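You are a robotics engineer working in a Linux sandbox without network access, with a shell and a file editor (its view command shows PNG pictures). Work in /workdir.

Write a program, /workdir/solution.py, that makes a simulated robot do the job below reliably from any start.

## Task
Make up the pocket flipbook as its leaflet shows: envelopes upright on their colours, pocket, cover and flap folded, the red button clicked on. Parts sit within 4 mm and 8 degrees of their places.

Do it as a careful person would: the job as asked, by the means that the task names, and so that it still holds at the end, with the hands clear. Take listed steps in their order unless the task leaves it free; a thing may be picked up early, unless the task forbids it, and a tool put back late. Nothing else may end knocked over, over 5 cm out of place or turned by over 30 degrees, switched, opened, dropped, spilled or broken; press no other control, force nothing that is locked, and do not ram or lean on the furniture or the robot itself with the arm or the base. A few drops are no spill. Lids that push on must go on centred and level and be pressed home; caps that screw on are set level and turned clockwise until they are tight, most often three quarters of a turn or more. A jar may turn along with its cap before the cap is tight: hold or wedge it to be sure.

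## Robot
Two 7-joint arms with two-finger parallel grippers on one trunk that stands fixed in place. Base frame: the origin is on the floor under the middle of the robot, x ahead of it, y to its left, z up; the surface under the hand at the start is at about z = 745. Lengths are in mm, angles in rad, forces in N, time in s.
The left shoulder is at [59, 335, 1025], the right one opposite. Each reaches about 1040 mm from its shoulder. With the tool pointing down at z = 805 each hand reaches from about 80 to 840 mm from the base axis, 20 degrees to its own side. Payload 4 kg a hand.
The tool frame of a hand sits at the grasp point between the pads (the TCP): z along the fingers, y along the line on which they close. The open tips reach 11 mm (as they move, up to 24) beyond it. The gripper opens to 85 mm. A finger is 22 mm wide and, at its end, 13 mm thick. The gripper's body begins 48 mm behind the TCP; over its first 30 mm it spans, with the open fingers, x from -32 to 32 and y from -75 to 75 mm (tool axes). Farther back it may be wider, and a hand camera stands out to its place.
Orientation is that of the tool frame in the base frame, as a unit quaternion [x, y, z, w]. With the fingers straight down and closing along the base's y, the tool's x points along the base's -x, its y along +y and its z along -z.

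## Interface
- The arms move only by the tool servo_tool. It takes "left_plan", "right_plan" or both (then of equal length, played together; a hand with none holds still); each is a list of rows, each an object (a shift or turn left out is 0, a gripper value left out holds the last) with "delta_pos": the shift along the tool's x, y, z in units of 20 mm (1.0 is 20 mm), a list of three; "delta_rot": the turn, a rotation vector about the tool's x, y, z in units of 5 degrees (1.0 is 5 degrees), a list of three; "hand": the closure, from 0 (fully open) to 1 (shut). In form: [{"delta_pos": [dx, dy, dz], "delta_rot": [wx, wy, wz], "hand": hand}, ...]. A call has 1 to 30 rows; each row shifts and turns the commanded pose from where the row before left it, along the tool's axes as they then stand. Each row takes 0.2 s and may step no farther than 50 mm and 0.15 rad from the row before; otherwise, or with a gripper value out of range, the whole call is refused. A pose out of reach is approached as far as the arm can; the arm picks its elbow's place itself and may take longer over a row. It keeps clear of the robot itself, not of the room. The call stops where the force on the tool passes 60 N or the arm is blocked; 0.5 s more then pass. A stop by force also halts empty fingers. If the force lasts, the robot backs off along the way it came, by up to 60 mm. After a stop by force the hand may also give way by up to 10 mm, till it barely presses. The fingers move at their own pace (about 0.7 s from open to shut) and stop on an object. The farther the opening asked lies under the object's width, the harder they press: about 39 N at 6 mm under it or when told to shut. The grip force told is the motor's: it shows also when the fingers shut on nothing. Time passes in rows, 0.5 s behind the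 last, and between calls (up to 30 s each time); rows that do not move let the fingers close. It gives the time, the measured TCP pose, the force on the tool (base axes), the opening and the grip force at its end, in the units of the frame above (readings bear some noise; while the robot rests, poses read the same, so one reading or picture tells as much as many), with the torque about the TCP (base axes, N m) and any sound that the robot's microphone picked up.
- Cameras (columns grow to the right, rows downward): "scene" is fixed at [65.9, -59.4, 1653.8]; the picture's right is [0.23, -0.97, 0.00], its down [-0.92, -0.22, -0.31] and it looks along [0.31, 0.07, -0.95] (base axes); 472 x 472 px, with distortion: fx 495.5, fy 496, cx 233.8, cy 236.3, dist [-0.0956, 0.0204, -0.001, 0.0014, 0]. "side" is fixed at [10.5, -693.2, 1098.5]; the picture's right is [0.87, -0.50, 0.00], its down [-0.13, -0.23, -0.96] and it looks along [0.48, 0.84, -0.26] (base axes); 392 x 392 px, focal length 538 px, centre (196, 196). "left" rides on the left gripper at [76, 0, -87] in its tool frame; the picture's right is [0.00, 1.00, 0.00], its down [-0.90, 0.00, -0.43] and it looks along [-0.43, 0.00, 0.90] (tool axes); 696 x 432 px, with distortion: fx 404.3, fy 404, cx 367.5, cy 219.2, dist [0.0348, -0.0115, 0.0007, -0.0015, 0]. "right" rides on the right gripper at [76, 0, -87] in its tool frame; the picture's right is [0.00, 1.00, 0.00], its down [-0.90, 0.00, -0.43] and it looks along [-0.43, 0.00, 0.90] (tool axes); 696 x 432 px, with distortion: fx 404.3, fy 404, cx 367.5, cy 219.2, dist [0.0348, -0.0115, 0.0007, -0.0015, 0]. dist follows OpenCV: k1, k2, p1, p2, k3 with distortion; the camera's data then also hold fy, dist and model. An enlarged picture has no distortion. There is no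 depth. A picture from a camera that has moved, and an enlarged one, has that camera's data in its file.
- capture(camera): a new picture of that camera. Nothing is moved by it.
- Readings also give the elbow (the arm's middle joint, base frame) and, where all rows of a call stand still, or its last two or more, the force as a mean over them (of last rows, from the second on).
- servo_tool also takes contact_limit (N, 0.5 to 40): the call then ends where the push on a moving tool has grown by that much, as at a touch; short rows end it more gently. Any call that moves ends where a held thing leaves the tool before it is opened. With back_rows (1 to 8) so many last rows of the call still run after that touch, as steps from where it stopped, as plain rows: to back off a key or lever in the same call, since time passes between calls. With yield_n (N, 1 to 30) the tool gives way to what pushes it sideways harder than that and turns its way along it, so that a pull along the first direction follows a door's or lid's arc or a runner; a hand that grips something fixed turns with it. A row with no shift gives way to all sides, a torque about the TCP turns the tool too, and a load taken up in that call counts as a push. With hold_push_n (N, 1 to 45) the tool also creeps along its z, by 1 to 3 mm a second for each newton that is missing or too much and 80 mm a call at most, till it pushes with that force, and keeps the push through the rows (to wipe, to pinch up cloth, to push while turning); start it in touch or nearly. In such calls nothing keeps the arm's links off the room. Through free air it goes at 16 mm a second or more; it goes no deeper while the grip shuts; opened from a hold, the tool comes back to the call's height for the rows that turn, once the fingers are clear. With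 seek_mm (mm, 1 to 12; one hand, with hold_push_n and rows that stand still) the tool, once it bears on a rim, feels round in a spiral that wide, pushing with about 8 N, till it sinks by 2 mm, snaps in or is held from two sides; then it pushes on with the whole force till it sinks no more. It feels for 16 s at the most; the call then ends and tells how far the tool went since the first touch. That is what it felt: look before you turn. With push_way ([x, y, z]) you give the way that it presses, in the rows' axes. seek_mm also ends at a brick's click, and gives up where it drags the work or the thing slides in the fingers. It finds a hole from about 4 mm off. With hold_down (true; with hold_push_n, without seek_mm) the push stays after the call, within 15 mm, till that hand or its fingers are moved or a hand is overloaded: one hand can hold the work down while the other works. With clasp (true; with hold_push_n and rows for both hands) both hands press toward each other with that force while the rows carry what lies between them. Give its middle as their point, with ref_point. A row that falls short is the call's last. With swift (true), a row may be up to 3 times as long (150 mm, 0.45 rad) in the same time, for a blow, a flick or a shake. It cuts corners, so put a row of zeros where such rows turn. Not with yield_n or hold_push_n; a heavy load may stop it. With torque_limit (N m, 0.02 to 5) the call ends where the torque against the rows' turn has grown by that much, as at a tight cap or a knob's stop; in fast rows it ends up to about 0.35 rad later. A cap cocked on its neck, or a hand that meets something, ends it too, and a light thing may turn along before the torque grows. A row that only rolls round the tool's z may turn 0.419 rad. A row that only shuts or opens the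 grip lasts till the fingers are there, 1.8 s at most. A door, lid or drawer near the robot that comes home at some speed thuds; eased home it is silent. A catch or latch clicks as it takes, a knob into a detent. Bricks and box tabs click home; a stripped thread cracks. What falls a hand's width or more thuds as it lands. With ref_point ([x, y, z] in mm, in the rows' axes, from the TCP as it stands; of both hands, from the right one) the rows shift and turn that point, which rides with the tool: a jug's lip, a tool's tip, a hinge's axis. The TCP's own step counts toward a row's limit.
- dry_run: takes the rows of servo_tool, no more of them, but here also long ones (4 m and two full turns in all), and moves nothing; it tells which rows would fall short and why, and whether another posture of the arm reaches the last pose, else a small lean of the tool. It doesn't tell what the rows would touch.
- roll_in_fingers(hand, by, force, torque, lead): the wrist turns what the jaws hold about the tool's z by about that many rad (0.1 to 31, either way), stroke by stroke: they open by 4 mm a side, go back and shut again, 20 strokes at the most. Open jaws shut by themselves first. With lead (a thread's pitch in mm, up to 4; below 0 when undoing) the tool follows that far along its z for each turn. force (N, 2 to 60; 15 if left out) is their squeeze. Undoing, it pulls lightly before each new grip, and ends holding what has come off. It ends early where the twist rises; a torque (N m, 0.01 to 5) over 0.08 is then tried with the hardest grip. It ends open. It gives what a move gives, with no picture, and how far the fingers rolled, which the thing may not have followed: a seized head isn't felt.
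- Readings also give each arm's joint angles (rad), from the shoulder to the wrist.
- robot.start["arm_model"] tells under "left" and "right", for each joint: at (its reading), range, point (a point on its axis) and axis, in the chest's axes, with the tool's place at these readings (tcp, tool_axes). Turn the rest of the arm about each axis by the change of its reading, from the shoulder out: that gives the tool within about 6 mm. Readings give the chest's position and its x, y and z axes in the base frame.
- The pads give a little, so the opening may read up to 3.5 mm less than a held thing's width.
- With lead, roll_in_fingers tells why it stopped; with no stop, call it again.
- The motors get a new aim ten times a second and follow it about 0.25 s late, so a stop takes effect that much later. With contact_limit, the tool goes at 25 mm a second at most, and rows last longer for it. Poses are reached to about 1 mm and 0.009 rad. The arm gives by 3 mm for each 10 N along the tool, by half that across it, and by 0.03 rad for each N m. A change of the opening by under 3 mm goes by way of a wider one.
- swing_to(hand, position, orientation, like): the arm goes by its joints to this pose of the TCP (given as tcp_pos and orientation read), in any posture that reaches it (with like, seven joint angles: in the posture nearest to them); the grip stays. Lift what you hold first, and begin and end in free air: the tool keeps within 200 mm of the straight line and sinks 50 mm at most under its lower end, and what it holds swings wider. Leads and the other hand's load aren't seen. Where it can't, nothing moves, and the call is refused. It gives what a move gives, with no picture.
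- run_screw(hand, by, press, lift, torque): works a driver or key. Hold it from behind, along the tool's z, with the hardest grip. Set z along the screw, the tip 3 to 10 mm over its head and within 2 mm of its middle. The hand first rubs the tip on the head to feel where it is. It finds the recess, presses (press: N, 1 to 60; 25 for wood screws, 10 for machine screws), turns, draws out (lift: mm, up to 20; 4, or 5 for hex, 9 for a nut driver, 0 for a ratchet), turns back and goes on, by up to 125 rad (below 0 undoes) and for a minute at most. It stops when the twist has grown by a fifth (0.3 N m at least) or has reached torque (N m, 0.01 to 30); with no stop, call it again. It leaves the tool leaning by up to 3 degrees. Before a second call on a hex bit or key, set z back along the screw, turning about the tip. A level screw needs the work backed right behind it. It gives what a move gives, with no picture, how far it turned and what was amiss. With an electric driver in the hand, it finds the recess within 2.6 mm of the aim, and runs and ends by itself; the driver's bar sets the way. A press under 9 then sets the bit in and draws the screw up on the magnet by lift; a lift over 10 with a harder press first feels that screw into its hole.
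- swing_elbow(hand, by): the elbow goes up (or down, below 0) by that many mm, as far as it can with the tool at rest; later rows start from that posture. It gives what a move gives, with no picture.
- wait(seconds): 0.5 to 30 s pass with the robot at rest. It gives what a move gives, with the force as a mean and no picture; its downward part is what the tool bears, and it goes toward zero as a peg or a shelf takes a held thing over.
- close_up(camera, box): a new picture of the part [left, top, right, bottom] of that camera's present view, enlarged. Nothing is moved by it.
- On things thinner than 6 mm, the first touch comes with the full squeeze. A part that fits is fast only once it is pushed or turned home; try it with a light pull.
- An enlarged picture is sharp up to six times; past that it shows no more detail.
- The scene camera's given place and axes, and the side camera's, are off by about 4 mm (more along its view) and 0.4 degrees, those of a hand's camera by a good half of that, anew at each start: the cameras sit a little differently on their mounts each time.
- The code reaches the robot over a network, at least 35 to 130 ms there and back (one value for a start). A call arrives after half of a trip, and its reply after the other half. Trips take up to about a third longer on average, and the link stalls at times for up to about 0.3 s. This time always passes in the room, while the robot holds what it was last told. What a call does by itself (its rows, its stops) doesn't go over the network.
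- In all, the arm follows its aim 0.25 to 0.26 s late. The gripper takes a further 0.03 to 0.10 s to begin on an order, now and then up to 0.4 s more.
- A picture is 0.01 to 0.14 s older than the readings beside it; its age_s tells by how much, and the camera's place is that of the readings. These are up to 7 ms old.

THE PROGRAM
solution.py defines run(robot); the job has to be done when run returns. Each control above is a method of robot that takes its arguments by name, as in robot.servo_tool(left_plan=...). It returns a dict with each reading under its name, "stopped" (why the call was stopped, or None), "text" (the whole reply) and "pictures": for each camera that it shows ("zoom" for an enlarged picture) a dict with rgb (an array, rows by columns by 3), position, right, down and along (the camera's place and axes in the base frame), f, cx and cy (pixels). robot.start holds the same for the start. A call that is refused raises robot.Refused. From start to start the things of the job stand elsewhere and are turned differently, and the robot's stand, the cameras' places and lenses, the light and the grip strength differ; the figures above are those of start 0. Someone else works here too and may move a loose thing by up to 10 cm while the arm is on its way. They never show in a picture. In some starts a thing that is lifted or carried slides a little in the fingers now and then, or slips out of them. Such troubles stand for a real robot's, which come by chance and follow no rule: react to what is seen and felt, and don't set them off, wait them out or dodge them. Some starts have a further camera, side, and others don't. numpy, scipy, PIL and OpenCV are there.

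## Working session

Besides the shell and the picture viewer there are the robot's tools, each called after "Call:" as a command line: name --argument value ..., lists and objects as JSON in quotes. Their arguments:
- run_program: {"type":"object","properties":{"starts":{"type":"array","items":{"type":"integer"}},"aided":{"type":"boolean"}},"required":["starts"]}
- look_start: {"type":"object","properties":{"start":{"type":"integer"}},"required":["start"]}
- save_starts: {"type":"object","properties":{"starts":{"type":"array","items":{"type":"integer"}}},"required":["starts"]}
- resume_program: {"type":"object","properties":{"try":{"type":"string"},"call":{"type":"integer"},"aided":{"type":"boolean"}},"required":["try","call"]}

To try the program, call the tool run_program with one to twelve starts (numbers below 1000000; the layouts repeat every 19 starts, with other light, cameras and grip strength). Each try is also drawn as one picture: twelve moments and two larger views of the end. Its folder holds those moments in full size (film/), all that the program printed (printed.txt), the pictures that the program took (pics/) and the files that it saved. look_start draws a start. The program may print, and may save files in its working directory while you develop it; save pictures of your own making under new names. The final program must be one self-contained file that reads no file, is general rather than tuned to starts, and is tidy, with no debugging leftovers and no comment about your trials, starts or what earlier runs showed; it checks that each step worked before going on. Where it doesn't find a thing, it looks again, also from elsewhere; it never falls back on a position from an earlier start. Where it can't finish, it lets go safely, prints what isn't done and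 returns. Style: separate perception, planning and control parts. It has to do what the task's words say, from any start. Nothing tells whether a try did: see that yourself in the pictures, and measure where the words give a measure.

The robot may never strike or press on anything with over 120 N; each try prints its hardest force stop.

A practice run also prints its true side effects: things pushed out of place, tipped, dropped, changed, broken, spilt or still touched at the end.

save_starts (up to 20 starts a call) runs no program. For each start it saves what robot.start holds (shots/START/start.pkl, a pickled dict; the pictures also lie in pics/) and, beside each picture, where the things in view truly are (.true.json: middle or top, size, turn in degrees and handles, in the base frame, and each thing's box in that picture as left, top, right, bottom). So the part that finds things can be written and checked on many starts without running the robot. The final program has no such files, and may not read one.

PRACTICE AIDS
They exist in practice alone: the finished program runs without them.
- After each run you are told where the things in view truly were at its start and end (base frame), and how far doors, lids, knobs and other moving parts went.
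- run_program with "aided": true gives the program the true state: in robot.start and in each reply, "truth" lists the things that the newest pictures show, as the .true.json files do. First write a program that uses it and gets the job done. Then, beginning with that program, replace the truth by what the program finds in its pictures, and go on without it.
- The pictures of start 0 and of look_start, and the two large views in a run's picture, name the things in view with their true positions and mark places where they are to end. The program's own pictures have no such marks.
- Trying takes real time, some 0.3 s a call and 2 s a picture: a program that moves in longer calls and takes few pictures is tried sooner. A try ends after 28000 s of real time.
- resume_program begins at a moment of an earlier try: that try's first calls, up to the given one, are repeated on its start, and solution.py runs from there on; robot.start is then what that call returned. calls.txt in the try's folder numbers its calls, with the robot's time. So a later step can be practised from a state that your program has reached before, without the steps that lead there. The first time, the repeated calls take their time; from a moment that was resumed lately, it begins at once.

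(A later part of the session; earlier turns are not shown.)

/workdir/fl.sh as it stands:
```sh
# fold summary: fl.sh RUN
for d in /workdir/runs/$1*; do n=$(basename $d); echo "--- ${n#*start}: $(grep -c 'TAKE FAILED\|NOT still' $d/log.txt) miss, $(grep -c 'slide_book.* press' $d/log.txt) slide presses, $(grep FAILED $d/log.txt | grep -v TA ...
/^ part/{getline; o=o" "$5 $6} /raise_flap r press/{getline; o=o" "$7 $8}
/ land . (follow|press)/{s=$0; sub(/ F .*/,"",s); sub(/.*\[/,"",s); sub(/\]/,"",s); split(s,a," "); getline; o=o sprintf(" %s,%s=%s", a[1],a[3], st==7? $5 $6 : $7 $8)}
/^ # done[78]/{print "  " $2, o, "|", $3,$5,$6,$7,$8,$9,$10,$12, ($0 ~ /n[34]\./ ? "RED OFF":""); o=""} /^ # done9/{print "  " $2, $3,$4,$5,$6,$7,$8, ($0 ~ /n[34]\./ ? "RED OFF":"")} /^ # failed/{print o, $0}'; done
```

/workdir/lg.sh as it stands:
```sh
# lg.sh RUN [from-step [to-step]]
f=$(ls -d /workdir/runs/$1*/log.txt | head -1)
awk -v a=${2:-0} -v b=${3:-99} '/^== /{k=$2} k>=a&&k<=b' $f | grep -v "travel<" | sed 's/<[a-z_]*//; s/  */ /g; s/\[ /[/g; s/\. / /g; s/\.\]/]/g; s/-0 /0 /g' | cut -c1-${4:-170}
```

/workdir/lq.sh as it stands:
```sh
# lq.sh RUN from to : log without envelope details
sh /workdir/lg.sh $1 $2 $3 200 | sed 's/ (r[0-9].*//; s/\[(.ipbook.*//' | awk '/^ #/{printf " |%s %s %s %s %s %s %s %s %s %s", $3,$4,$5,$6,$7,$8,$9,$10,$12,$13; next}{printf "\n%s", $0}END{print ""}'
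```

Call:
run_program --starts '[87,88,89,90,91,92,93,94,95,96]' --aided true

```text
start 87: the program ran to its end; ended at 674 s after 351 calls; force stops 0; side effects: none; picture: runs/076_start87/film.png
truly, at the start (base frame, mm): scored flipbook middle [373.0, -65.0, 755.0], turned -92.0 degrees; hook-backed envelope middle [446.0, 160.0, 759.0], turned -91.0 degrees; hook-backed envelope middle [263.0, -203.0, 759.0], turned -93.0 degrees; hook-backed envelope middle [349.0, -208.0, 759.0], turned -93.0 degrees; hook-backed envelope middle [360.0, 162.0, 759.0], turned -91.0 degrees; closure button middle [480.0, 88.0, 751.0], turned -111.0 degrees; pocket flipbook leaflet middle [658.0, 9.0, 878.0], turned -76.0 degrees; envelope rest middle [403.0, 161.0, 751.0], turned -1.0 degrees; tall fir half middle [531.0, 310.0, 797.0], turned -90.0 degrees; scored flipbook cover middle [375.0, 29.0, 751.0], turned to 6.9 degrees (shut 90.0, open 0.0); window wall middle [469.0, 330.0, 780.0], turned -90.0 degrees; scored flipbook spine middle [374.0, -17.0, 746.0], turned to -0.0 degrees (shut 90.0, open 0.0); scored flipbook closure flap middle [370.0, -135.0, 752.0], turned to 22.0 degrees (shut 90.0, open 0.0); snowy roof middle [372.0, 298.0, 775.0], turned -90.0 degrees; scored flipbook wing middle [371.0, -113.0, 746.0], turned to -0.0 degrees (shut 90.0, open 0.0); envelope rest middle [306.0, -206.0, 751.0], turned -3.0 degrees
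truly, at the end (base frame, mm): scored flipbook middle [373.0, -47.0, 755.0], turned -93.0 degrees; hook-backed envelope middle [404.0, -48.0, 753.0], turned 87.0 degrees; hook-backed envelope middle [342.0, -45.0, 753.0], turned 87.0 degrees; hook-backed envelope middle [404.0, -48.0, 748.0], turned -93.0 degrees; hook-backed envelope middle [345.0, -46.0, 748.0], turned -93.0 degrees; closure button middle [372.0, -66.0, 764.0], turned -83.0 degrees; short fir half middle [469.0, 414.0, 785.0], turned -90.0 degrees; door wall middle [469.0, 498.0, 796.0], turned -90.0 degrees; snowy roof middle [372.0, 298.0, 775.0], turned -90.0 degrees; village base middle [300.0, 530.0, 754.0], turned -90.0 degrees; window wall middle [469.0, 330.0, 780.0], turned -90.0 degrees; gable wall middle [531.0, 394.0, 806.0], turned -90.0 degrees; battery tea light middle [270.0, 305.0, 763.0], turned -90.0 degrees; window wall middle [469.0, 582.0, 790.0], turned -90.0 degrees; window wall middle [531.0, 478.0, 790.0], turned -90.0 degrees; tall fir half middle [531.0, 310.0, 797.0], turned -90.0 degrees
truly, parts that move: scored flipbook cover turns from 90 (shut) to 0 (open) degrees: 6.9 at the start, -6.9 to 98.8 on the way, 80.8 at the end; scored flipbook spine turns from 90 (shut) to 0 (open) degrees: -0 at the start, -3.2 to 108.1 on the way, 98.9 at the end; scored flipbook closure flap turns from 90 (shut) to 0 (open) degrees: 22 at the start, -0.1 to 87.3 on the way, 84 at the end; scored flipbook wing turns from 90 (shut) to 0 (open) degrees: -0 at the start, -1.9 to 95.7 on the way, 95 at the end; scored flipbook gusset turns from 90 (shut) to 0 (open) degrees: -0 at the start, -0 to 88.1 on the way, 81.4 at the end; scored flipbook pocket turns from 90 (shut) to 0 (open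) degrees: 20 at the start, 16.8 to 98.1 on the way, 97.4 at the end
ALL DONE 351 674.1

start 88: the program ran to its end; ended at 624 s after 361 calls; force stops 0; side effects: none; picture: runs/076_start88/film.png
truly, at the start (base frame, mm): scored flipbook middle [481.0, -29.0, 755.0], turned -109.0 degrees; hook-backed envelope middle [483.0, 156.0, 759.0], turned -87.0 degrees; hook-backed envelope middle [431.0, -257.0, 759.0], turned -75.0 degrees; hook-backed envelope middle [514.0, -235.0, 759.0], turned -75.0 degrees; hook-backed envelope middle [397.0, 151.0, 759.0], turned -87.0 degrees; closure button middle [338.0, 53.0, 751.0], turned -123.0 degrees; envelope rest middle [472.0, -246.0, 751.0], turned 15.0 degrees; snowy roof middle [472.0, 248.0, 775.0], turned -90.0 degrees; window wall middle [569.0, 280.0, 780.0], turned -90.0 degrees; tall fir half middle [631.0, 260.0, 797.0], turned -90.0 degrees; gable wall middle [631.0, 344.0, 806.0], turned -90.0 degrees; envelope rest middle [440.0, 153.0, 751.0], turned 3.0 degrees; short fir half middle [569.0, 364.0, 785.0], turned -90.0 degrees; scored flipbook closure flap middle [459.0, -95.0, 752.0], turned to 22.0 degrees (shut 90.0, open 0.0); battery tea light middle [370.0, 255.0, 763.0], turned -90.0 degrees; scored flipbook wing middle [466.0, -75.0, 746.0], turned to -0.0 degrees (shut 90.0, open 0.0)
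truly, at the end (base frame, mm): scored flipbook middle [482.0, -28.0, 755.0], turned -111.0 degrees; hook-backed envelope middle [511.0, -39.0, 753.0], turned 69.0 degrees; hook-backed envelope middle [452.0, -17.0, 753.0], turned 69.0 degrees; hook-backed envelope middle [512.0, -39.0, 748.0], turned -110.0 degrees; hook-backed envelope middle [454.0, -16.0, 748.0], turned -111.0 degrees; closure button middle [476.0, -46.0, 764.0], turned 143.0 degrees; village base middle [400.0, 480.0, 754.0], turned -90.0 degrees; battery tea light middle [370.0, 255.0, 763.0], turned -90.0 degrees; door wall middle [569.0, 448.0, 796.0], turned -90.0 degrees; snowy roof middle [472.0, 248.0, 775.0], turned -90.0 degrees; short fir half middle [569.0, 364.0, 785.0], turned -90.0 degrees; window wall middle [569.0, 532.0, 790.0], turned -90.0 degrees; envelope rest middle [472.0, -246.0, 751.0], turned 15.0 degrees; window wall middle [569.0, 280.0, 780.0], turned -90.0 degrees; window wall middle [631.0, 428.0, 790.0], turned -90.0 degrees; gable wall middle [631.0, 344.0, 806.0], turned -90.0 degrees
truly, parts that move: scored flipbook closure flap turns from 90 (shut) to 0 (open) degrees: 22 at the start, -0.2 to 89.5 on the way, 86.7 at the end; scored flipbook wing turns from 90 (shut) to 0 (open) degrees: -0 at the start, -1.9 to 92.4 on the way, 92.3 at the end; scored flipbook spine turns from 90 (shut) to 0 (open) degrees: -0 at the start, -3.2 to 100.7 on the way, 99.6 at the end; scored flipbook cover turns from 90 (shut) to 0 (open) degrees: 6.9 at the start, 0.9 to 99.1 on the way, 80.1 at the end; scored flipbook gusset turns from 90 (shut) to 0 (open) degrees: -0 at the start, -0 to 82.4 on the way, 72.5 at the end; scored flipbook pocket turns from 90 (shut) to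 0 (open) degrees: 20 at the start, 20 to 106.9 on the way, 106 at the end
ALL DONE 361 623.7

start 89: the program ran to its end; ended at 711 s after 407 calls; force stops 0; side effects: none; picture: runs/076_start89/film.png
truly, at the start (base frame, mm): scored flipbook middle [381.0, -88.0, 755.0], turned -74.0 degrees; hook-backed envelope middle [397.0, 87.0, 759.0], turned -91.0 degrees; hook-backed envelope middle [323.0, -283.0, 759.0], turned -106.0 degrees; hook-backed envelope middle [405.0, -306.0, 759.0], turned -106.0 degrees; hook-backed envelope middle [311.0, 88.0, 759.0], turned -91.0 degrees; closure button middle [279.0, -41.0, 751.0], turned -109.0 degrees; scored flipbook cover middle [355.0, 1.0, 751.0], turned to 6.9 degrees (shut 90.0, open 0.0); scored flipbook spine middle [368.0, -42.0, 746.0], turned to -0.0 degrees (shut 90.0, open 0.0); envelope rest middle [354.0, 87.0, 751.0], turned -1.0 degrees; scored flipbook gusset middle [321.0, -106.0, 746.0], turned to -0.0 degrees (shut 90.0, open 0.0); snowy roof middle [372.0, 198.0, 775.0], turned -90.0 degrees; scored flipbook pocket middle [309.0, -121.0, 751.0], turned to 20.0 degrees (shut 90.0, open 0.0); scored flipbook wing middle [395.0, -135.0, 746.0], turned to -0.0 degrees (shut 90.0, open 0.0); scored flipbook closure flap middle [401.0, -156.0, 752.0], turned to 22.0 degrees (shut 90.0, open 0.0); pocket flipbook leaflet middle [626.0, -107.0, 878.0], turned -87.0 degrees; envelope rest middle [364.0, -294.0, 751.0], turned -16.0 degrees
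truly, at the end (base frame, mm): scored flipbook middle [415.0, -83.0, 755.0], turned -105.0 degrees; hook-backed envelope middle [454.0, -58.0, 792.0], turned 74.0 degrees; hook-backed envelope middle [393.0, -42.0, 792.0], turned 77.0 degrees; hook-backed envelope middle [446.0, -90.0, 748.0], turned -105.0 degrees; hook-backed envelope middle [387.0, -75.0, 748.0], turned -104.0 degrees; closure button middle [503.0, -27.0, 751.0], turned -109.0 degrees; village base middle [300.0, 430.0, 754.0], turned -90.0 degrees; door wall middle [469.0, 398.0, 796.0], turned -90.0 degrees; window wall middle [469.0, 482.0, 790.0], turned -90.0 degrees; short fir half middle [469.0, 314.0, 785.0], turned -90.0 degrees; envelope rest middle [364.0, -294.0, 751.0], turned -16.0 degrees; gable wall middle [531.0, 462.0, 796.0], turned -90.0 degrees; window wall middle [531.0, 378.0, 790.0], turned -90.0 degrees; card holder middle [500.0, 430.0, 752.0], turned -90.0 degrees; gable wall middle [531.0, 294.0, 806.0], turned -90.0 degrees; tall fir half middle [531.0, 546.0, 796.0], turned -90.0 degrees
truly, parts that move: scored flipbook cover turns from 90 (shut) to 0 (open) degrees: 6.9 at the start, -7 to 97 on the way, 47 at the end; scored flipbook spine turns from 90 (shut) to 0 (open) degrees: -0 at the start, -3.2 to 108.1 on the way, 59.1 at the end; scored flipbook gusset turns from 90 (shut) to 0 (open) degrees: -0 at the start, -0 to 69.6 on the way, 36.5 at the end; scored flipbook pocket turns from 90 (shut) to 0 (open) degrees: 20 at the start, 20 to 119.1 on the way, 70.7 at the end; scored flipbook wing turns from 90 (shut) to 0 (open) degrees: -0 at the start, -1.9 to 40.6 on the way, 9.5 at the end; scored flipbook closure flap turns from 90 (shut) to 0 (open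) degrees: 22 at the start, -0.2 to 128.4 on the way, 76.1 at the end
FAILED the flap the flap's hole did not go on the stud

start 90: the program ran to its end; ended at 758 s after 477 calls; force stops 0; side effects: none; picture: runs/076_start90/film.png
truly, at the start (base frame, mm): scored flipbook middle [382.0, -55.0, 755.0], turned -86.0 degrees; hook-backed envelope middle [420.0, 162.0, 759.0], turned -96.0 degrees; hook-backed envelope middle [269.0, -161.0, 759.0], turned -114.0 degrees; hook-backed envelope middle [347.0, -196.0, 759.0], turned -114.0 degrees; hook-backed envelope middle [335.0, 170.0, 759.0], turned -96.0 degrees; closure button middle [237.0, 56.0, 751.0], turned -135.0 degrees; tall fir half middle [531.0, 310.0, 797.0], turned -90.0 degrees; window wall middle [469.0, 330.0, 780.0], turned -90.0 degrees; envelope rest middle [377.0, 166.0, 751.0], turned -6.0 degrees; gable wall middle [531.0, 394.0, 806.0], turned -90.0 degrees; snowy roof middle [372.0, 298.0, 775.0], turned -90.0 degrees; pocket flipbook leaflet middle [661.0, -1.0, 878.0], turned -102.0 degrees; short fir half middle [469.0, 414.0, 785.0], turned -90.0 degrees; scored flipbook cover middle [376.0, 38.0, 751.0], turned to 6.9 degrees (shut 90.0, open 0.0); scored flipbook closure flap middle [387.0, -125.0, 752.0], turned to 22.0 degrees (shut 90.0, open 0.0); scored flipbook spine middle [379.0, -7.0, 746.0], turned to -0.0 degrees (shut 90.0, open 0.0)
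truly, at the end (base frame, mm): scored flipbook middle [387.0, -41.0, 755.0], turned -95.0 degrees; hook-backed envelope middle [419.0, -40.0, 771.0], turned 86.0 degrees; hook-backed envelope middle [357.0, -37.0, 772.0], turned 85.0 degrees; hook-backed envelope middle [422.0, -43.0, 748.0], turned -95.0 degrees; hook-backed envelope middle [357.0, -38.0, 748.0], turned -95.0 degrees; closure button middle [237.0, 56.0, 751.0], turned -135.0 degrees; door wall middle [469.0, 498.0, 796.0], turned -90.0 degrees; short fir half middle [469.0, 414.0, 785.0], turned -90.0 degrees; snowy roof middle [372.0, 298.0, 775.0], turned -90.0 degrees; village base middle [300.0, 530.0, 754.0], turned -90.0 degrees; window wall middle [469.0, 330.0, 780.0], turned -90.0 degrees; battery tea light middle [270.0, 305.0, 763.0], turned -90.0 degrees; gable wall middle [531.0, 394.0, 806.0], turned -90.0 degrees; window wall middle [469.0, 582.0, 790.0], turned -90.0 degrees; window wall middle [531.0, 478.0, 790.0], turned -90.0 degrees; tall fir half middle [531.0, 310.0, 797.0], turned -90.0 degrees
truly, parts that move: scored flipbook cover turns from 90 (shut) to 0 (open) degrees: 6.9 at the start, -2.7 to 88.2 on the way, 37.6 at the end; scored flipbook closure flap turns from 90 (shut) to 0 (open) degrees: 22 at the start, -0.4 to 22 on the way, 6.4 at the end; scored flipbook spine turns from 90 (shut) to 0 (open) degrees: -0 at the start, -3.1 to 154.4 on the way, 113.8 at the end; scored flipbook gusset turns from 90 (shut) to 0 (open) degrees: -0 at the start, -0 to 92.7 on the way, 54.1 at the end; scored flipbook wing turns from 90 (shut) to 0 (open) degrees: -0 at the start, -1.9 to 2.4 on the way, 1.2 at the end; scored flipbook pocket turns from 90 (shut) to 0 (open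) degrees: 20 at the start, 15.3 to 138.5 on the way, 83.1 at the end
FAILED the flap the flap's hole did not go on the stud

start 91: the program ran to its end; ended at 646 s after 349 calls; force stops 0; side effects: none; picture: runs/076_start91/film.png
truly, at the start (base frame, mm): scored flipbook middle [430.0, -76.0, 755.0], turned -97.0 degrees; hook-backed envelope middle [520.0, 107.0, 759.0], turned -87.0 degrees; hook-backed envelope middle [309.0, -249.0, 759.0], turned -97.0 degrees; hook-backed envelope middle [394.0, -259.0, 759.0], turned -97.0 degrees; hook-backed envelope middle [434.0, 103.0, 759.0], turned -87.0 degrees; closure button middle [529.0, -309.0, 751.0], turned 76.0 degrees; snowy roof middle [422.0, 198.0, 775.0], turned -90.0 degrees; envelope rest middle [477.0, 105.0, 751.0], turned 3.0 degrees; window wall middle [519.0, 230.0, 780.0], turned -90.0 degrees; tall fir half middle [581.0, 210.0, 797.0], turned -90.0 degrees; scored flipbook cover middle [442.0, 16.0, 751.0], turned to 6.9 degrees (shut 90.0, open 0.0); battery tea light middle [320.0, 205.0, 763.0], turned -90.0 degrees; scored flipbook spine middle [436.0, -29.0, 746.0], turned to -0.0 degrees (shut 90.0, open 0.0); gable wall middle [581.0, 294.0, 806.0], turned -90.0 degrees; envelope rest middle [352.0, -254.0, 751.0], turned -7.0 degrees; short fir half middle [519.0, 314.0, 785.0], turned -90.0 degrees
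truly, at the end (base frame, mm): scored flipbook middle [426.0, -95.0, 755.0], turned -99.0 degrees; hook-backed envelope middle [457.0, -100.0, 753.0], turned 81.0 degrees; hook-backed envelope middle [394.0, -92.0, 753.0], turned 81.0 degrees; hook-backed envelope middle [458.0, -100.0, 748.0], turned -99.0 degrees; hook-backed envelope middle [396.0, -91.0, 748.0], turned -99.0 degrees; closure button middle [423.0, -114.0, 764.0], turned 129.0 degrees; village base middle [350.0, 430.0, 754.0], turned -90.0 degrees; door wall middle [519.0, 398.0, 796.0], turned -90.0 degrees; window wall middle [519.0, 482.0, 790.0], turned -90.0 degrees; envelope rest middle [352.0, -254.0, 751.0], turned -7.0 degrees; short fir half middle [519.0, 314.0, 785.0], turned -90.0 degrees; gable wall middle [581.0, 462.0, 796.0], turned -90.0 degrees; window wall middle [581.0, 378.0, 790.0], turned -90.0 degrees; card holder middle [550.0, 430.0, 752.0], turned -90.0 degrees; battery tea light middle [320.0, 205.0, 763.0], turned -90.0 degrees; snowy roof middle [422.0, 198.0, 775.0], turned -90.0 degrees
truly, parts that move: scored flipbook cover turns from 90 (shut) to 0 (open) degrees: 6.9 at the start, -9 to 101.9 on the way, 80 at the end; scored flipbook spine turns from 90 (shut) to 0 (open) degrees: -0 at the start, -3.2 to 110.3 on the way, 99.6 at the end; scored flipbook gusset turns from 90 (shut) to 0 (open) degrees: -0 at the start, -0 to 74.9 on the way, 61.9 at the end; scored flipbook pocket turns from 90 (shut) to 0 (open) degrees: 20 at the start, 20 to 117.2 on the way, 116.2 at the end; scored flipbook wing turns from 90 (shut) to 0 (open) degrees: -0 at the start, -1.9 to 87 on the way, 86.6 at the end; scored flipbook closure flap turns from 90 (shut) to 0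 (open) degrees: 22 at the start, -0.1 to 94.5 on the way, 92.4 at the end
ALL DONE 348 645.5

start 92: the program ran to its end; ended at 582 s after 328 calls; force stops 0; side effects: none; picture: runs/076_start92/film.png
truly, at the start (base frame, mm): scored flipbook middle [429.0, -41.0, 755.0], turned -100.0 degrees; hook-backed envelope middle [398.0, 151.0, 759.0], turned -88.0 degrees; hook-backed envelope middle [331.0, -211.0, 759.0], turned -110.0 degrees; hook-backed envelope middle [412.0, -240.0, 759.0], turned -110.0 degrees; hook-backed envelope middle [312.0, 148.0, 759.0], turned -88.0 degrees; closure button middle [368.0, -125.0, 751.0], turned 73.0 degrees; pocket flipbook leaflet middle [629.0, -63.0, 878.0], turned -86.0 degrees; tall fir half middle [581.0, 260.0, 797.0], turned -90.0 degrees; envelope rest middle [372.0, -226.0, 751.0], turned -20.0 degrees; window wall middle [519.0, 280.0, 780.0], turned -90.0 degrees; scored flipbook closure flap middle [417.0, -110.0, 752.0], turned to 22.0 degrees (shut 90.0, open 0.0); snowy roof middle [422.0, 248.0, 775.0], turned -90.0 degrees; scored flipbook wing middle [420.0, -89.0, 746.0], turned to -0.0 degrees (shut 90.0, open 0.0); gable wall middle [581.0, 344.0, 806.0], turned -90.0 degrees; scored flipbook cover middle [444.0, 51.0, 751.0], turned to 6.9 degrees (shut 90.0, open 0.0); short fir half middle [519.0, 364.0, 785.0], turned -90.0 degrees
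truly, at the end (base frame, mm): scored flipbook middle [428.0, -43.0, 755.0], turned -101.0 degrees; hook-backed envelope middle [461.0, -48.0, 753.0], turned 79.0 degrees; hook-backed envelope middle [399.0, -37.0, 753.0], turned 80.0 degrees; hook-backed envelope middle [461.0, -49.0, 748.0], turned -101.0 degrees; hook-backed envelope middle [400.0, -38.0, 748.0], turned -101.0 degrees; closure button middle [425.0, -62.0, 764.0], turned -23.0 degrees; village base middle [350.0, 480.0, 754.0], turned -90.0 degrees; door wall middle [519.0, 448.0, 796.0], turned -90.0 degrees; short fir half middle [519.0, 364.0, 785.0], turned -90.0 degrees; window wall middle [519.0, 532.0, 790.0], turned -90.0 degrees; battery tea light middle [320.0, 255.0, 763.0], turned -90.0 degrees; snowy roof middle [422.0, 248.0, 775.0], turned -90.0 degrees; window wall middle [519.0, 280.0, 780.0], turned -90.0 degrees; window wall middle [581.0, 428.0, 790.0], turned -90.0 degrees; envelope rest middle [372.0, -226.0, 751.0], turned -20.0 degrees; gable wall middle [581.0, 344.0, 806.0], turned -90.0 degrees
truly, parts that move: scored flipbook closure flap turns from 90 (shut) to 0 (open) degrees: 22 at the start, 0 to 85.9 on the way, 82.1 at the end; scored flipbook wing turns from 90 (shut) to 0 (open) degrees: -0 at the start, -1.8 to 97.9 on the way, 96.8 at the end; scored flipbook cover turns from 90 (shut) to 0 (open) degrees: 6.9 at the start, -4.1 to 102.2 on the way, 83.1 at the end; scored flipbook spine turns from 90 (shut) to 0 (open) degrees: -0 at the start, -3.2 to 105.3 on the way, 96.6 at the end; scored flipbook gusset turns from 90 (shut) to 0 (open) degrees: -0 at the start, -0 to 86.8 on the way, 83.1 at the end; scored flipbook pocket turns from 90 (shut) to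 0 (open) degrees: 20 at the start, 18.9 to 96.4 on the way, 95.8 at the end
ALL DONE 328 582.0

start 93: the program ran to its end; ended at 626 s after 428 calls; force stops 0; side effects: none; picture: runs/076_start93/film.png
truly, at the start (base frame, mm): scored flipbook middle [437.0, -16.0, 755.0], turned -104.0 degrees; hook-backed envelope middle [440.0, 177.0, 759.0], turned -70.0 degrees; hook-backed envelope middle [452.0, -202.0, 759.0], turned -75.0 degrees; hook-backed envelope middle [535.0, -180.0, 759.0], turned -75.0 degrees; hook-backed envelope middle [360.0, 147.0, 759.0], turned -70.0 degrees; closure button middle [317.0, -11.0, 751.0], turned 150.0 degrees; snowy roof middle [472.0, 298.0, 775.0], turned -90.0 degrees; window wall middle [569.0, 330.0, 780.0], turned -90.0 degrees; envelope rest middle [400.0, 162.0, 751.0], turned 20.0 degrees; tall fir half middle [631.0, 310.0, 797.0], turned -90.0 degrees; scored flipbook cover middle [459.0, 75.0, 751.0], turned to 6.9 degrees (shut 90.0, open 0.0); battery tea light middle [370.0, 305.0, 763.0], turned -90.0 degrees; scored flipbook spine middle [448.0, 31.0, 746.0], turned to -0.0 degrees (shut 90.0, open 0.0); gable wall middle [631.0, 394.0, 806.0], turned -90.0 degrees; envelope rest middle [493.0, -191.0, 751.0], turned 15.0 degrees; pocket flipbook leaflet middle [710.0, 7.0, 878.0], turned -88.0 degrees
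truly, at the end (base frame, mm): scored flipbook middle [443.0, 2.0, 755.0], turned -130.0 degrees; hook-backed envelope middle [463.0, -24.0, 750.0], turned 51.0 degrees; hook-backed envelope middle [429.0, 33.0, 786.0], turned 50.0 degrees; hook-backed envelope middle [467.0, -18.0, 748.0], turned -130.0 degrees; hook-backed envelope middle [420.0, 22.0, 748.0], turned -130.0 degrees; closure button middle [542.0, 47.0, 751.0], turned 150.0 degrees; village base middle [400.0, 530.0, 754.0], turned -90.0 degrees; battery tea light middle [370.0, 305.0, 763.0], turned -90.0 degrees; snowy roof middle [472.0, 298.0, 775.0], turned -90.0 degrees; door wall middle [569.0, 498.0, 796.0], turned -90.0 degrees; short fir half middle [569.0, 414.0, 785.0], turned -90.0 degrees; window wall middle [569.0, 330.0, 780.0], turned -90.0 degrees; window wall middle [569.0, 582.0, 790.0], turned -90.0 degrees; gable wall middle [631.0, 394.0, 806.0], turned -90.0 degrees; window wall middle [631.0, 478.0, 790.0], turned -90.0 degrees; envelope rest middle [400.0, 162.0, 751.0], turned 20.0 degrees
truly, parts that move: scored flipbook cover turns from 90 (shut) to 0 (open) degrees: 6.9 at the start, -13.3 to 105 on the way, 25 at the end; scored flipbook spine turns from 90 (shut) to 0 (open) degrees: -0 at the start, -3.2 to 153.2 on the way, 101.4 at the end; scored flipbook closure flap turns from 90 (shut) to 0 (open) degrees: 22 at the start, -0.2 to 22 on the way, 6.5 at the end; scored flipbook wing turns from 90 (shut) to 0 (open) degrees: -0 at the start, -1.9 to 2.5 on the way, 1.2 at the end; scored flipbook gusset turns from 90 (shut) to 0 (open) degrees: -0 at the start, -0 to 85.2 on the way, 43.8 at the end; scored flipbook pocket turns from 90 (shut) to 0 (open)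 degrees: 20 at the start, 19.8 to 136.9 on the way, 81.9 at the end
FAILED the flap the flap's hole did not go on the stud

start 94: the program ran to its end; ended at 488 s after 316 calls; force stops 0; side effects: none; picture: runs/076_start94/film.png
truly, at the start (base frame, mm): scored flipbook middle [354.0, -19.0, 755.0], turned -94.0 degrees; hook-backed envelope middle [424.0, 174.0, 759.0], turned -109.0 degrees; hook-backed envelope middle [359.0, -179.0, 759.0], turned -101.0 degrees; hook-backed envelope middle [444.0, -196.0, 759.0], turned -101.0 degrees; hook-backed envelope middle [342.0, 201.0, 759.0], turned -109.0 degrees; closure button middle [248.0, -142.0, 751.0], turned -127.0 degrees; tall fir half middle [531.0, 310.0, 797.0], turned -90.0 degrees; window wall middle [469.0, 330.0, 780.0], turned -90.0 degrees; envelope rest middle [402.0, -188.0, 751.0], turned -11.0 degrees; envelope rest middle [383.0, 188.0, 751.0], turned -19.0 degrees; gable wall middle [531.0, 394.0, 806.0], turned -90.0 degrees; pocket flipbook leaflet middle [639.0, -14.0, 878.0], turned -90.0 degrees; snowy roof middle [372.0, 298.0, 775.0], turned -90.0 degrees; scored flipbook cover middle [359.0, 74.0, 751.0], turned to 6.9 degrees (shut 90.0, open 0.0); scored flipbook closure flap middle [349.0, -89.0, 752.0], turned to 22.0 degrees (shut 90.0, open 0.0); short fir half middle [469.0, 414.0, 785.0], turned -90.0 degrees
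truly, at the end (base frame, mm): scored flipbook middle [355.0, -20.0, 755.0], turned -95.0 degrees; hook-backed envelope middle [389.0, 17.0, 795.0], turned 88.0 degrees; hook-backed envelope middle [328.0, 22.0, 796.0], turned 88.0 degrees; hook-backed envelope middle [387.0, -22.0, 748.0], turned -95.0 degrees; hook-backed envelope middle [324.0, -16.0, 748.0], turned -95.0 degrees; closure button middle [446.0, 62.0, 751.0], turned -127.0 degrees; door wall middle [469.0, 498.0, 796.0], turned -90.0 degrees; short fir half middle [469.0, 414.0, 785.0], turned -90.0 degrees; snowy roof middle [372.0, 298.0, 775.0], turned -90.0 degrees; village base middle [300.0, 530.0, 754.0], turned -90.0 degrees; window wall middle [469.0, 330.0, 780.0], turned -90.0 degrees; battery tea light middle [270.0, 305.0, 763.0], turned -90.0 degrees; gable wall middle [531.0, 394.0, 806.0], turned -90.0 degrees; window wall middle [531.0, 478.0, 790.0], turned -90.0 degrees; tall fir half middle [531.0, 310.0, 797.0], turned -90.0 degrees; card holder middle [500.0, 530.0, 752.0], turned -90.0 degrees
truly, parts that move: scored flipbook cover turns from 90 (shut) to 0 (open) degrees: 6.9 at the start, -14.3 to 103.1 on the way, 17.9 at the end; scored flipbook closure flap turns from 90 (shut) to 0 (open) degrees: 22 at the start, -0.4 to 22 on the way, 6.2 at the end; scored flipbook spine turns from 90 (shut) to 0 (open) degrees: -0 at the start, -3.2 to 127.4 on the way, 76.8 at the end; scored flipbook gusset turns from 90 (shut) to 0 (open) degrees: -0 at the start, -0 to 95.9 on the way, 56.1 at the end; scored flipbook wing turns from 90 (shut) to 0 (open) degrees: -0 at the start, -1.8 to 0.6 on the way, -0.6 at the end; scored flipbook pocket turns from 90 (shut) to 0 (open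) degrees: 20 at the start, 11.1 to 92.3 on the way, 47.7 at the end
FAILED the cover the cover's hole did not go on the stud

start 95: the program ran to its end; ended at 538 s after 316 calls; force stops 0; side effects: none; picture: runs/076_start95/film.png
truly, at the start (base frame, mm): scored flipbook middle [326.0, 0.0, 755.0], turned -69.0 degrees; hook-backed envelope middle [450.0, 196.0, 759.0], turned -83.0 degrees; hook-backed envelope middle [347.0, -198.0, 759.0], turned -85.0 degrees; hook-backed envelope middle [432.0, -190.0, 759.0], turned -85.0 degrees; hook-backed envelope middle [365.0, 186.0, 759.0], turned -83.0 degrees; closure button middle [485.0, 4.0, 751.0], turned -83.0 degrees; tall fir half middle [531.0, 310.0, 797.0], turned -90.0 degrees; window wall middle [469.0, 330.0, 780.0], turned -90.0 degrees; gable wall middle [531.0, 394.0, 806.0], turned -90.0 degrees; envelope rest middle [390.0, -194.0, 751.0], turned 5.0 degrees; snowy roof middle [372.0, 298.0, 775.0], turned -90.0 degrees; short fir half middle [469.0, 414.0, 785.0], turned -90.0 degrees; envelope rest middle [407.0, 191.0, 751.0], turned 7.0 degrees; pocket flipbook leaflet middle [636.0, 41.0, 878.0], turned -89.0 degrees; window wall middle [531.0, 478.0, 790.0], turned -90.0 degrees; scored flipbook closure flap middle [351.0, -66.0, 752.0], turned to 22.0 degrees (shut 90.0, open 0.0)
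truly, at the end (base frame, mm): scored flipbook middle [351.0, -19.0, 755.0], turned -76.0 degrees; hook-backed envelope middle [375.0, 25.0, 795.0], turned 102.0 degrees; hook-backed envelope middle [313.0, 10.0, 796.0], turned 105.0 degrees; hook-backed envelope middle [381.0, -12.0, 748.0], turned -76.0 degrees; hook-backed envelope middle [321.0, -27.0, 748.0], turned -77.0 degrees; closure button middle [485.0, 4.0, 751.0], turned -83.0 degrees; short fir half middle [469.0, 414.0, 785.0], turned -90.0 degrees; snowy roof middle [372.0, 298.0, 775.0], turned -90.0 degrees; village base middle [300.0, 530.0, 754.0], turned -90.0 degrees; window wall middle [469.0, 330.0, 780.0], turned -90.0 degrees; gable wall middle [531.0, 394.0, 806.0], turned -90.0 degrees; battery tea light middle [270.0, 305.0, 763.0], turned -90.0 degrees; window wall middle [531.0, 478.0, 790.0], turned -90.0 degrees; tall fir half middle [531.0, 310.0, 797.0], turned -90.0 degrees; card holder middle [500.0, 530.0, 752.0], turned -90.0 degrees; envelope rest middle [390.0, -194.0, 751.0], turned 5.0 degrees
truly, parts that move: scored flipbook closure flap turns from 90 (shut) to 0 (open) degrees: 22 at the start, -0.4 to 22 on the way, 6.2 at the end; scored flipbook spine turns from 90 (shut) to 0 (open) degrees: -0 at the start, -3.2 to 127.3 on the way, 77.4 at the end; scored flipbook gusset turns from 90 (shut) to 0 (open) degrees: -0 at the start, -0 to 103.5 on the way, 60.7 at the end; scored flipbook cover turns from 90 (shut) to 0 (open) degrees: 6.9 at the start, -13.3 to 98.9 on the way, 19.6 at the end; scored flipbook wing turns from 90 (shut) to 0 (open) degrees: -0 at the start, -1.8 to 0.9 on the way, -0.7 at the end; scored flipbook pocket turns from 90 (shut) to 0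 (open) degrees: 20 at the start, 8.3 to 94.4 on the way, 45.1 at the end
FAILED the cover the cover's hole did not go on the stud

start 96: the program ran to its end; ended at 689 s after 399 calls; force stops 0; side effects: none; picture: runs/076_start96/film.png
truly, at the start (base frame, mm): scored flipbook middle [380.0, -39.0, 755.0], turned -78.0 degrees; hook-backed envelope middle [354.0, 173.0, 759.0], turned -82.0 degrees; hook-backed envelope middle [367.0, -174.0, 759.0], turned -81.0 degrees; hook-backed envelope middle [452.0, -160.0, 759.0], turned -81.0 degrees; hook-backed envelope middle [269.0, 162.0, 759.0], turned -82.0 degrees; closure button middle [488.0, -29.0, 751.0], turned -103.0 degrees; envelope rest middle [409.0, -167.0, 751.0], turned 9.0 degrees; snowy roof middle [372.0, 298.0, 775.0], turned -90.0 degrees; window wall middle [469.0, 330.0, 780.0], turned -90.0 degrees; tall fir half middle [531.0, 310.0, 797.0], turned -90.0 degrees; scored flipbook closure flap middle [395.0, -108.0, 752.0], turned to 22.0 degrees (shut 90.0, open 0.0); envelope rest middle [312.0, 168.0, 751.0], turned 8.0 degrees; scored flipbook cover middle [362.0, 52.0, 751.0], turned to 6.9 degrees (shut 90.0, open 0.0); scored flipbook wing middle [390.0, -87.0, 746.0], turned to -0.0 degrees (shut 90.0, open 0.0); gable wall middle [531.0, 394.0, 806.0], turned -90.0 degrees; battery tea light middle [270.0, 305.0, 763.0], turned -90.0 degrees
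truly, at the end (base frame, mm): scored flipbook middle [379.0, -11.0, 755.0], turned -99.0 degrees; hook-backed envelope middle [415.0, 15.0, 791.0], turned 81.0 degrees; hook-backed envelope middle [355.0, 25.0, 792.0], turned 82.0 degrees; hook-backed envelope middle [411.0, -16.0, 748.0], turned -99.0 degrees; hook-backed envelope middle [349.0, -6.0, 748.0], turned -99.0 degrees; closure button middle [488.0, -29.0, 751.0], turned -103.0 degrees; short fir half middle [469.0, 414.0, 785.0], turned -90.0 degrees; door wall middle [469.0, 498.0, 796.0], turned -90.0 degrees; snowy roof middle [372.0, 298.0, 775.0], turned -90.0 degrees; village base middle [300.0, 530.0, 754.0], turned -90.0 degrees; window wall middle [469.0, 330.0, 780.0], turned -90.0 degrees; gable wall middle [531.0, 394.0, 806.0], turned -90.0 degrees; battery tea light middle [270.0, 305.0, 763.0], turned -90.0 degrees; window wall middle [469.0, 582.0, 790.0], turned -90.0 degrees; window wall middle [531.0, 478.0, 790.0], turned -90.0 degrees; tall fir half middle [531.0, 310.0, 797.0], turned -90.0 degrees
truly, parts that move: scored flipbook closure flap turns from 90 (shut) to 0 (open) degrees: 22 at the start, -0.1 to 126.3 on the way, 75.2 at the end; scored flipbook cover turns from 90 (shut) to 0 (open) degrees: 6.9 at the start, -3.6 to 90 on the way, 46.9 at the end; scored flipbook wing turns from 90 (shut) to 0 (open) degrees: -0 at the start, -1.7 to 52.8 on the way, 27.1 at the end; scored flipbook spine turns from 90 (shut) to 0 (open) degrees: -0 at the start, -3.2 to 105 on the way, 62.7 at the end; scored flipbook gusset turns from 90 (shut) to 0 (open) degrees: -0 at the start, -0 to 81.6 on the way, 45.8 at the end; scored flipbook pocket turns from 90 (shut) to 0 (open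) degrees: 20 at the start, 20 to 104.7 on the way, 61.8 at the end
FAILED the flap the flap's hole did not go on the stud
```

```bash
cd /workdir && sh fl.sh 076
```

```text
--- 87: 0 miss, 5 slide presses, 
  g84 p97  done7  s7c98 s108c-7 s55c43 -12.8,12.3=s100c77 -12.8,10.4=s100c80 | g82 s100 c80 w0 f0 [2.7 -0.1 ] 
  done8  w43f44 w49f43 22.6,13.5=w94f87 22.5,12.5=w94f87 | g82 s100 c81 w94 f87 [-0.2 0 ] 
  done9 g82 p98 s99 c81 w96 f85 
--- 88: 0 miss, 0 slide presses, 
  g77 p104  done7  s6c99 s101c1 s53c46 -12.2,10.6=s98c82 -11.9,10.1=s99c81 | g73 s99 c81 w0 f0 [1.9 0.2 ] 
  done8  w42f47 w48f47 78.8,24.3=w0f61 79.5,23.2=w-1f60 80.2,22.5=w-1f58 82.4,21.4=w-1f53 82.9,20.9=w-1f52 76,24.2=w-1f64 76.5,24.1=w-1f63 65.2,18.5=w44f44 21.4,13.5=w92f90 21.6,12.5=w92f89 | g73 s100 c81 w92 f89 [0.3 1.5 ] 
  done9 g73 p107 s100 c80 w92 f89 
--- 89: 0 miss, 4 slide presses, FAILED the flap the flap's hole did not go on the stud
  g68 p112  done7  s8c97 s108c-7 s52c47 -13.1,13=s101c74 -13,10.3=s100c80 | g60 s100 c80 w0 f0 [1.6 1.5 ] 
 w38f47 w40f57 23.1,21.8=w40f119 22.4,20.6=w40f119 22.7,20.6=w38f121 23.7,20.1=w32f126 25.8,19.8=w31f126 23.4,19.1=w34f124 18.9,19.6=w41f119 60.5,20.3=w18f76 24,20.8=w33f124 23.2,19.8=w32f126 23.3,19.8=w32f126 25.3,19.1=w31f126 26,19.3=w31f126 24.5,18.7=w32f126 20.1,19.1=w38f121 61.5,19.3=w13f78 23.5,20.4=w31f126 22.7,19.5=w31f126 22.7,19.4=w31f127 24.6,19.1=w31f127 25.9,18.7=w31f127 24.4,18.4=w32f126 18.7,19=w39f120 60.7,20.6=w-1f84 23.3,20.4=w28f128 22.9,19.1=w29f128 23.1,19.2=w29f128 24.8,18.7=w29f128 26.5,17.9=w28f128 23.6,17.6=w30f127 18.9,17.9=w33f125 60.8,20.2=w10f76  # failed g60 p119 s100 c80 w10 f76 [-3.3 2.6 -1 ] -11.3 0 (r41.5 v31.0 n1.9 t-0) (r40.6 v-31.3 n1.9 t-0)
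--- 90: 0 miss, 2 slide presses, FAILED the flap the flap's hole did not go on the stud
  g89 p93  done7  s17c88 s104c-3 s64c34 -13.3,14.7=s105c66 -13,14=s106c66 -12.8,14=s107c64 -10.2,14.4=s110c60 -7.9,15.1=s113c56 -5.6,14.8=s131c36 -5.3,14.6=s133c34 -11.6,13.3=s134c33 -18.3,11.7=s134c33 -11.3,15=s125c43 -10.8,13.6=s129c39 -10,13.5=s135c32 -9.5,13=s142c24 -7.2,13=s144c22 -4.1,13.9=s144c22 -3,14.2=s144c22 -8.2,13.3=s143c23 -15.4,11.6=s143c23 -11.9,14.3=s131c36 -10.9,12.8=s139c28 -10.6,12.6=s142c24 -10.2,12.4=s144c22 -6.3,13.4=s144c21 -4.9,13.6=s144c21 -2,14.2=s145c21 -7.9,13=s143c22 -15.6,11.1=s143c22 | g60 s143 c22 w0 f0 [0.1 2.3 ] 
 w2f6 w2f6 51,26.2=w2f6 51.8,20.5=w2f6 53.4,15.9=w2f6 53.5,14.6=w2f6 49.9,27.3=w2f6 51.6,20.7=w2f6 52.5,18.3=w2f6 53.6,14.6=w2f6 49.2,27.4=w2f6 50.1,22.8=w2f6 51.5,19.5=w2f6 52.2,18.7=w2f6 53.1,15.7=w2f6 49.6,14.3=w2f6 47.4,26.8=w2f6 48.9,18=w2f6 49.8,14.9=w2f6  # failed g34 p138 s154 c10 w2 f6 [0.3 0.6 0 ] -7.7 0 (r40.2 v31.3 n1.5 t0) (r42.4 v-30.6 n2.1 t0)
--- 91: 0 miss, 2 slide presses, 
  g70 p111  done7  s3c102 s110c-9 s56c43 -13.1,13.6=s102c71 -13,12.3=s101c74 -12.8,11.3=s100c78 | g60 s100 c78 w0 f0 [6 -1.5 ] 
  done8  w42f45 w45f49 24.2,20.3=w84f80 22.7,12.5=w87f94 | g62 s100 c80 w87 f94 [-1.3 -0.3 ] 
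  done9 g62 p117 s100 c80 w87 f94 
--- 92: 0 miss, 0 slide presses, 
  g86 p95  done7  s3c102 s105c-4 s52c47 -13.5,11.1=s100c80 -13.3,10.3=s100c80 | g83 s100 c80 w0 f0 [3.2 0 ] 
  done8  w56f36 w73f36 23.2,13.4=w95f86 23.2,12.6=w95f86 | g84 s99 c81 w96 f86 [0.8 -0.2 ] 
  done9 g84 p96 s97 c84 w98 f83 
--- 93: 0 miss, 0 slide presses, FAILED the flap the flap's hole did not go on the stud
  g80 p101  done7  s0c105 s114c-13 s63c36 -13.4,14.2=s105c67 -13.2,13.1=s105c66 -13.2,13.2=s105c67 -12.1,13.4=s108c63 -9.2,14.2=s113c56 -5.7,12.7=s143c22 -5.6,12.7=s144c22 -11.3,11.5=s144c22 -18.1,9.6=s144c22 | g63 s144 c22 w0 f0 [4.4 -0.8 ] 
 w2f6 w2f6 50.5,26.5=w1f6 51.2,23.8=w1f6 51.7,22.5=w1f6 53.6,19.3=w1f6 54.4,18=w1f6 52.1,17.4=w2f6 48,17.1=w2f6 68.5,18.1=w1f6 27.8,22=w1f6 27.2,21.1=w1f6 28.2,20.6=w1f6 29.4,19.3=w1f6 29.6,18.6=w1f6 28.3,17.8=w1f6 24.8,17.7=w2f6 66,19.5=w2f6 27.7,21=w1f6 27,20.1=w1f6 27.8,19.7=w1f6 29.5,18.3=w1f6 29.3,18=w1f6 27.9,17.6=w2f6 23.2,17.8=w2f6 67,18.5=w1f6 25.6,21.4=w1f6 25.2,20.3=w1f6 26.8,19.5=w1f6 26.6,19.1=w1f6 28.6,17.6=w1f6 25.8,17.1=w1f6 21.2,17.1=w1f6 66.1,18.8=w1f6  # failed g38 p137 s153 c11 w1 f6 [-17.6 7.8 -1 ] -26.5 0 (r40.8 v32.0 n11.0 t16) (r41.4 v-31.0 n1.9 t-0)
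--- 94: 0 miss, 0 slide presses, FAILED the cover the cover's hole did not go on the stud
  g95 p86 s2c103 s116c-14 s55c44 -13.8,14.8=s110c60 -13,13.8=s111c59 -12.7,13.9=s112c57 -10.5,13.5=s127c41 -8.5,13.9=s127c41 -6.8,14.2=s127c41 -4.6,15.1=s127c41 -9.9,14.2=s125c44 -18.2,12.4=s124c44 -10,15.1=s125c43 -9.8,14=s126c42 -9.6,13.9=s127c41 -8.2,14.2=s127c41 -5.2,14.6=s127c40 -3.7,14.9=s127c40 -1.7,15.7=s127c41 -7.1,14.7=s123c45 -14.4,13.2=s122c46 -12.3,14.7=s120c49 -11.6,13.8=s125c43 -11.3,13.6=s127c41 -9.4,13.9=s127c40 -6.8,14.3=s127c40 -6.1,14.3=s127c40 -3.4,15=s127c40 -8.9,14.3=s124c44 -16.8,12.7=s124c44  # failed g86 p74 s122 c42 w0 f0 [0.6 1.5 0 ] -1.5 0 (r40.0 v31.1 n1.3 t-0) (r42.2 v-29.9 n2.0 t0) (r42.5 v-29.9 n1.0 t-0)
--- 95: 0 miss, 4 slide presses, FAILED the cover the cover's hole did not go on the stud
  g98 p83 s7c98 s114c-13 s58c41 -12.7,14.7=s112c58 -12.3,13.9=s112c57 -12,13.9=s114c56 -9.4,13.3=s127c41 -7.8,13.8=s127c41 -6.5,14=s127c41 -3.9,14.5=s127c41 -10,13.6=s125c43 -17.9,12.1=s125c43 -10.9,14.5=s124c44 -10,13.3=s127c41 -9.8,13.1=s127c41 -8,13.9=s127c41 -4.6,14.5=s127c41 -3.9,14.6=s127c41 -2.3,14.8=s127c41 -6.8,14.3=s125c44 -15.4,12.7=s124c44 -10.8,14.4=s125c43 -10.7,13.1=s126c42 -10.5,12.9=s127c41 -8.6,13.5=s127c41 -5.8,14.3=s127c41 -4.1,14.7=s127c41 -3.3,14.3=s127c41 -8.3,14.1=s125c43 -14.9,12.6=s125c43  # failed g92 p68 s122 c42 w0 f0 [2.9 0.6 0 ] 0.3 0 (r41.8 v33.5 n1.9 t-0) (r41.6 v-29.3 n1.9 t-0)
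--- 96: 0 miss, 4 slide presses, FAILED the flap the flap's hole did not go on the stud
  g79 p102  done7  s15c90 s105c-4 s66c33 -15.3,13.7=s102c72 -14.7,10.7=s100c80 | g75 s100 c80 w0 f0 [1.5 -1.2 ] 
 w40f50 w45f52 25.9,20.5=w53f108 25,19.8=w52f109 25.3,19.7=w50f111 26,19.5=w45f115 28.1,18.4=w33f125 26.5,18.1=w33f125 21.2,18.8=w41f118 62.5,19.7=w27f73 24.3,20.3=w42f117 23.2,19.2=w41f118 23.5,19.3=w38f121 24.4,18.6=w32f126 26.9,18=w31f126 24,17.8=w34f124 19,18.4=w41f118 62.2,19.3=w27f75 23.8,19.5=w41f118 24,18.3=w38f121 25.1,17.8=w31f126 25.4,17.6=w31f126 26.7,17.1=w31f126 25.2,16.7=w32f125 20.6,17.5=w38f121 64.8,20.2=w27f75 23.5,18.9=w40f119 23.1,17.9=w37f121 23.8,17.5=w31f126 24.1,17.2=w31f126 26.2,16.8=w31f126 24.6,16.6=w32f126 19.1,16.8=w36f122 64.1,19.7=w27f75  # failed g75 p105 s100 c80 w27 f75 [-3.4 3.4 -1 ] -13.6 0 (r41.1 v31.4 n1.9 t-0) (r42.6 v-29.3 n1.9 t-0)
```

```bash
cd /workdir && for s in 87 88 89 92 96; do echo $s; sh lq.sh 076_start$s 8 8 | sed -n 3,10p | cut -c1-130; done; ls runs/076_start96 | grep "^i2[6-9]" | head -30 | tr '\n' ' '
```

```text
87
 find_pin [22.5 0.4 17.9] 
 268 crease r touch True [73.9 -22.6 8.5] F [0 0 -0] w43.8/0 |g82 p98 s100 c80 w0 f7 [0.2 0.5 ] -0.1
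 271 crease r press [66.5 -23.1 8 ] F [4 -1 0] w44.0/3 |g82 p98 s100 c80 w0 f7 [-0.8 0.5 ] -0.1
 274 crease r press [30 -23.2 37.3] F [1 0 0] w43.8/0 |g82 p98 s100 c80 w22 f70 [-0.8 0.5 ] -0.1
 278 raise_flap r touch True [37 -23.6 8.2] F [0 0 -0] w43.8/0 |g82 p98 s100 c80 w12 f54 [-0.8 0.5 ] -0.1
 281 raise_flap r press [28.3 -23.7 13.7] F [2 0 1] w43.8/1 |g82 p98 s100 c80 w43 f44 [-1.8 -0.5 ] -1.1
 284 raise_flap r press [26.7 -23.3 14.7] F [2 0 1] w43.8/1 |g82 p98 s100 c80 w49 f43 [-1.8 -0.5 ] -1.1
 find_pin [17.5 -0.5 17.9] 
88
 find_pin [20.2 0.1 17.9] 
 246 crease r touch True [75.3 -22.3 8.5] F [-1 1 1] w43.7/0 |g73 p107 s100 c80 w0 f7 [0.3 1 ] 0.6
 249 crease r press [67.4 -21.7 8 ] F [5 0 1] w43.7/2 |g73 p107 s100 c80 w0 f7 [0.3 1 ] -0.4
 252 crease r press [30.2 -22 36.9] F [0 0 0] w43.5/0 |g73 p107 s100 c80 w19 f74 [-0.6 0.7 ] -0.4
 256 raise_flap r touch True [35.9 -21.1 8.3] F [1 0 -0] w43.5/0 |g73 p107 s100 c80 w10 f58 [-0.6 0.7 ] -0.4
 259 raise_flap r press [29.2 -21 13.8] F [0 0 -0] w43.5/0 |g73 p107 s100 c80 w42 f47 [-0.9 1.7 ] -0.4
 262 raise_flap r press [27.5 -21.5 14.6] F [2 0 2] w44.2/1 |g73 p107 s100 c80 w48 f47 [-1.9 1.4 ] -0.4
 find_pin [17.5 0.6 17.9] 
89
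 find_pin [22 1.9 17.9] 
 257 crease r touch True [74.5 -22.7 8.3] F [1 0 0] w43.7/0 |g60 p119 s100 c80 w0 f7 [0.5 0.7 ] -0.3
 260 crease r press [66.5 -22.4 8.1] F [6 -2 2] w44.2/3 |g60 p119 s100 c80 w0 f7 [-0.5 0.7 ] -0.3
 263 crease r press [32 -21.9 37.4] F [0 -1 0] w43.7/0 |g60 p119 s100 c80 w17 f72 [-0.5 0.7 ] -1.3
 267 raise_flap r touch True [36.5 -22.2 8.3] F [0 0 0] w43.7/0 |g60 p119 s100 c80 w9 f58 [-0.5 0.7 ] -1.3
 270 raise_flap r press [29.9 -22.2 14.3] F [1 -1 -2] w43.7/0 |g60 p119 s100 c80 w38 f47 [-0.5 0.7 ] -1.3
 273 raise_flap r press [28.5 -21.8 14.6] F [3 -1 2] w44.0/1 |g60 p119 s100 c80 w40 f57 [-1.5 0.6 ] -1.3
 find_pin [18.5 -0.1 17.9] 
92
 find_pin [21.3 0.8 17.9] 
 240 crease r touch True [74.1 -22.9 8.2] F [0 0 0] w43.8/0 |g83 p96 s100 c80 w0 f7 [1.9 -0.7 ] 0.5
 243 crease r press [67.2 -23 8 ] F [6 0 2] w44.3/3 |g83 p96 s100 c80 w0 f8 [-0.2 0 ] -0.5
 246 crease r press [26.6 -22.1 37.9] F [0 0 1] w43.9/0 |g83 p96 s100 c80 w32 f68 [-0.1 -1 ] -0.5
 250 raise_flap r touch True [37 -22.1 8.2] F [0 0 0] w43.8/1 |g83 p96 s100 c80 w17 f50 [-0.1 -1 ] -0.5
 253 raise_flap r press [28 -22.8 14.4] F [2 0 -2] w43.9/0 |g83 p96 s100 c80 w56 f36 [-0.1 -1 ] -0.5
 256 raise_flap r press [24.2 -22.6 14.5] F [2 1 2] w43.9/1 |g83 p96 s100 c80 w73 f36 [-0.1 -1 ] -0.5
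 find_pin [18.2 -0.8 17.9] 
96
 find_pin [21.5 -1.1 17.9] 
 238 crease r touch True [74.2 -21.9 8.4] F [0 1 1] w44.1/0 |g75 p105 s100 c80 w0 f7 [1.1 0.8 ] 0.4
 241 crease r press [66.5 -23.4 8.3] F [5 -1 2] w45.1/2 |g75 p105 s100 c80 w0 f8 [0.1 0.8 ] 0.4
 244 crease r press [27.6 -22.9 37 ] F [0 -1 -0] w44.5/0 |g75 p105 s100 c80 w22 f77 [0.1 0.8 ] 0.4
 248 raise_flap r touch True [36.3 -22.8 8.3] F [1 0 0] w44.4/0 |g75 p105 s100 c80 w12 f57 [0 -0.2 ] -0.6
 251 raise_flap r press [29.4 -22.8 14 ] F [2 0 -1] w44.4/0 |g75 p105 s100 c80 w40 f50 [-1 -0.1 ] -0.6
 254 raise_flap r press [28 -23 14.8] F [2 1 1] w44.9/1 |g75 p105 s100 c80 w45 f52 [-1 -0.1 ] -0.6
 find_pin [18.5 0.1 17.9] 
i269_follow_side.png i270_follow_scene.png i272_press_side.png i273_press_scene.png i275_press_side.png i276_press_scene.png i278_press_side.png i279_press_scene.png i281_press_side.png i282_press_scene.png i284_press_side.png i285_press_scene.png i287_press_side.png i288_press_scene.png i290_follow_side.png i291_follow_scene.png 
```

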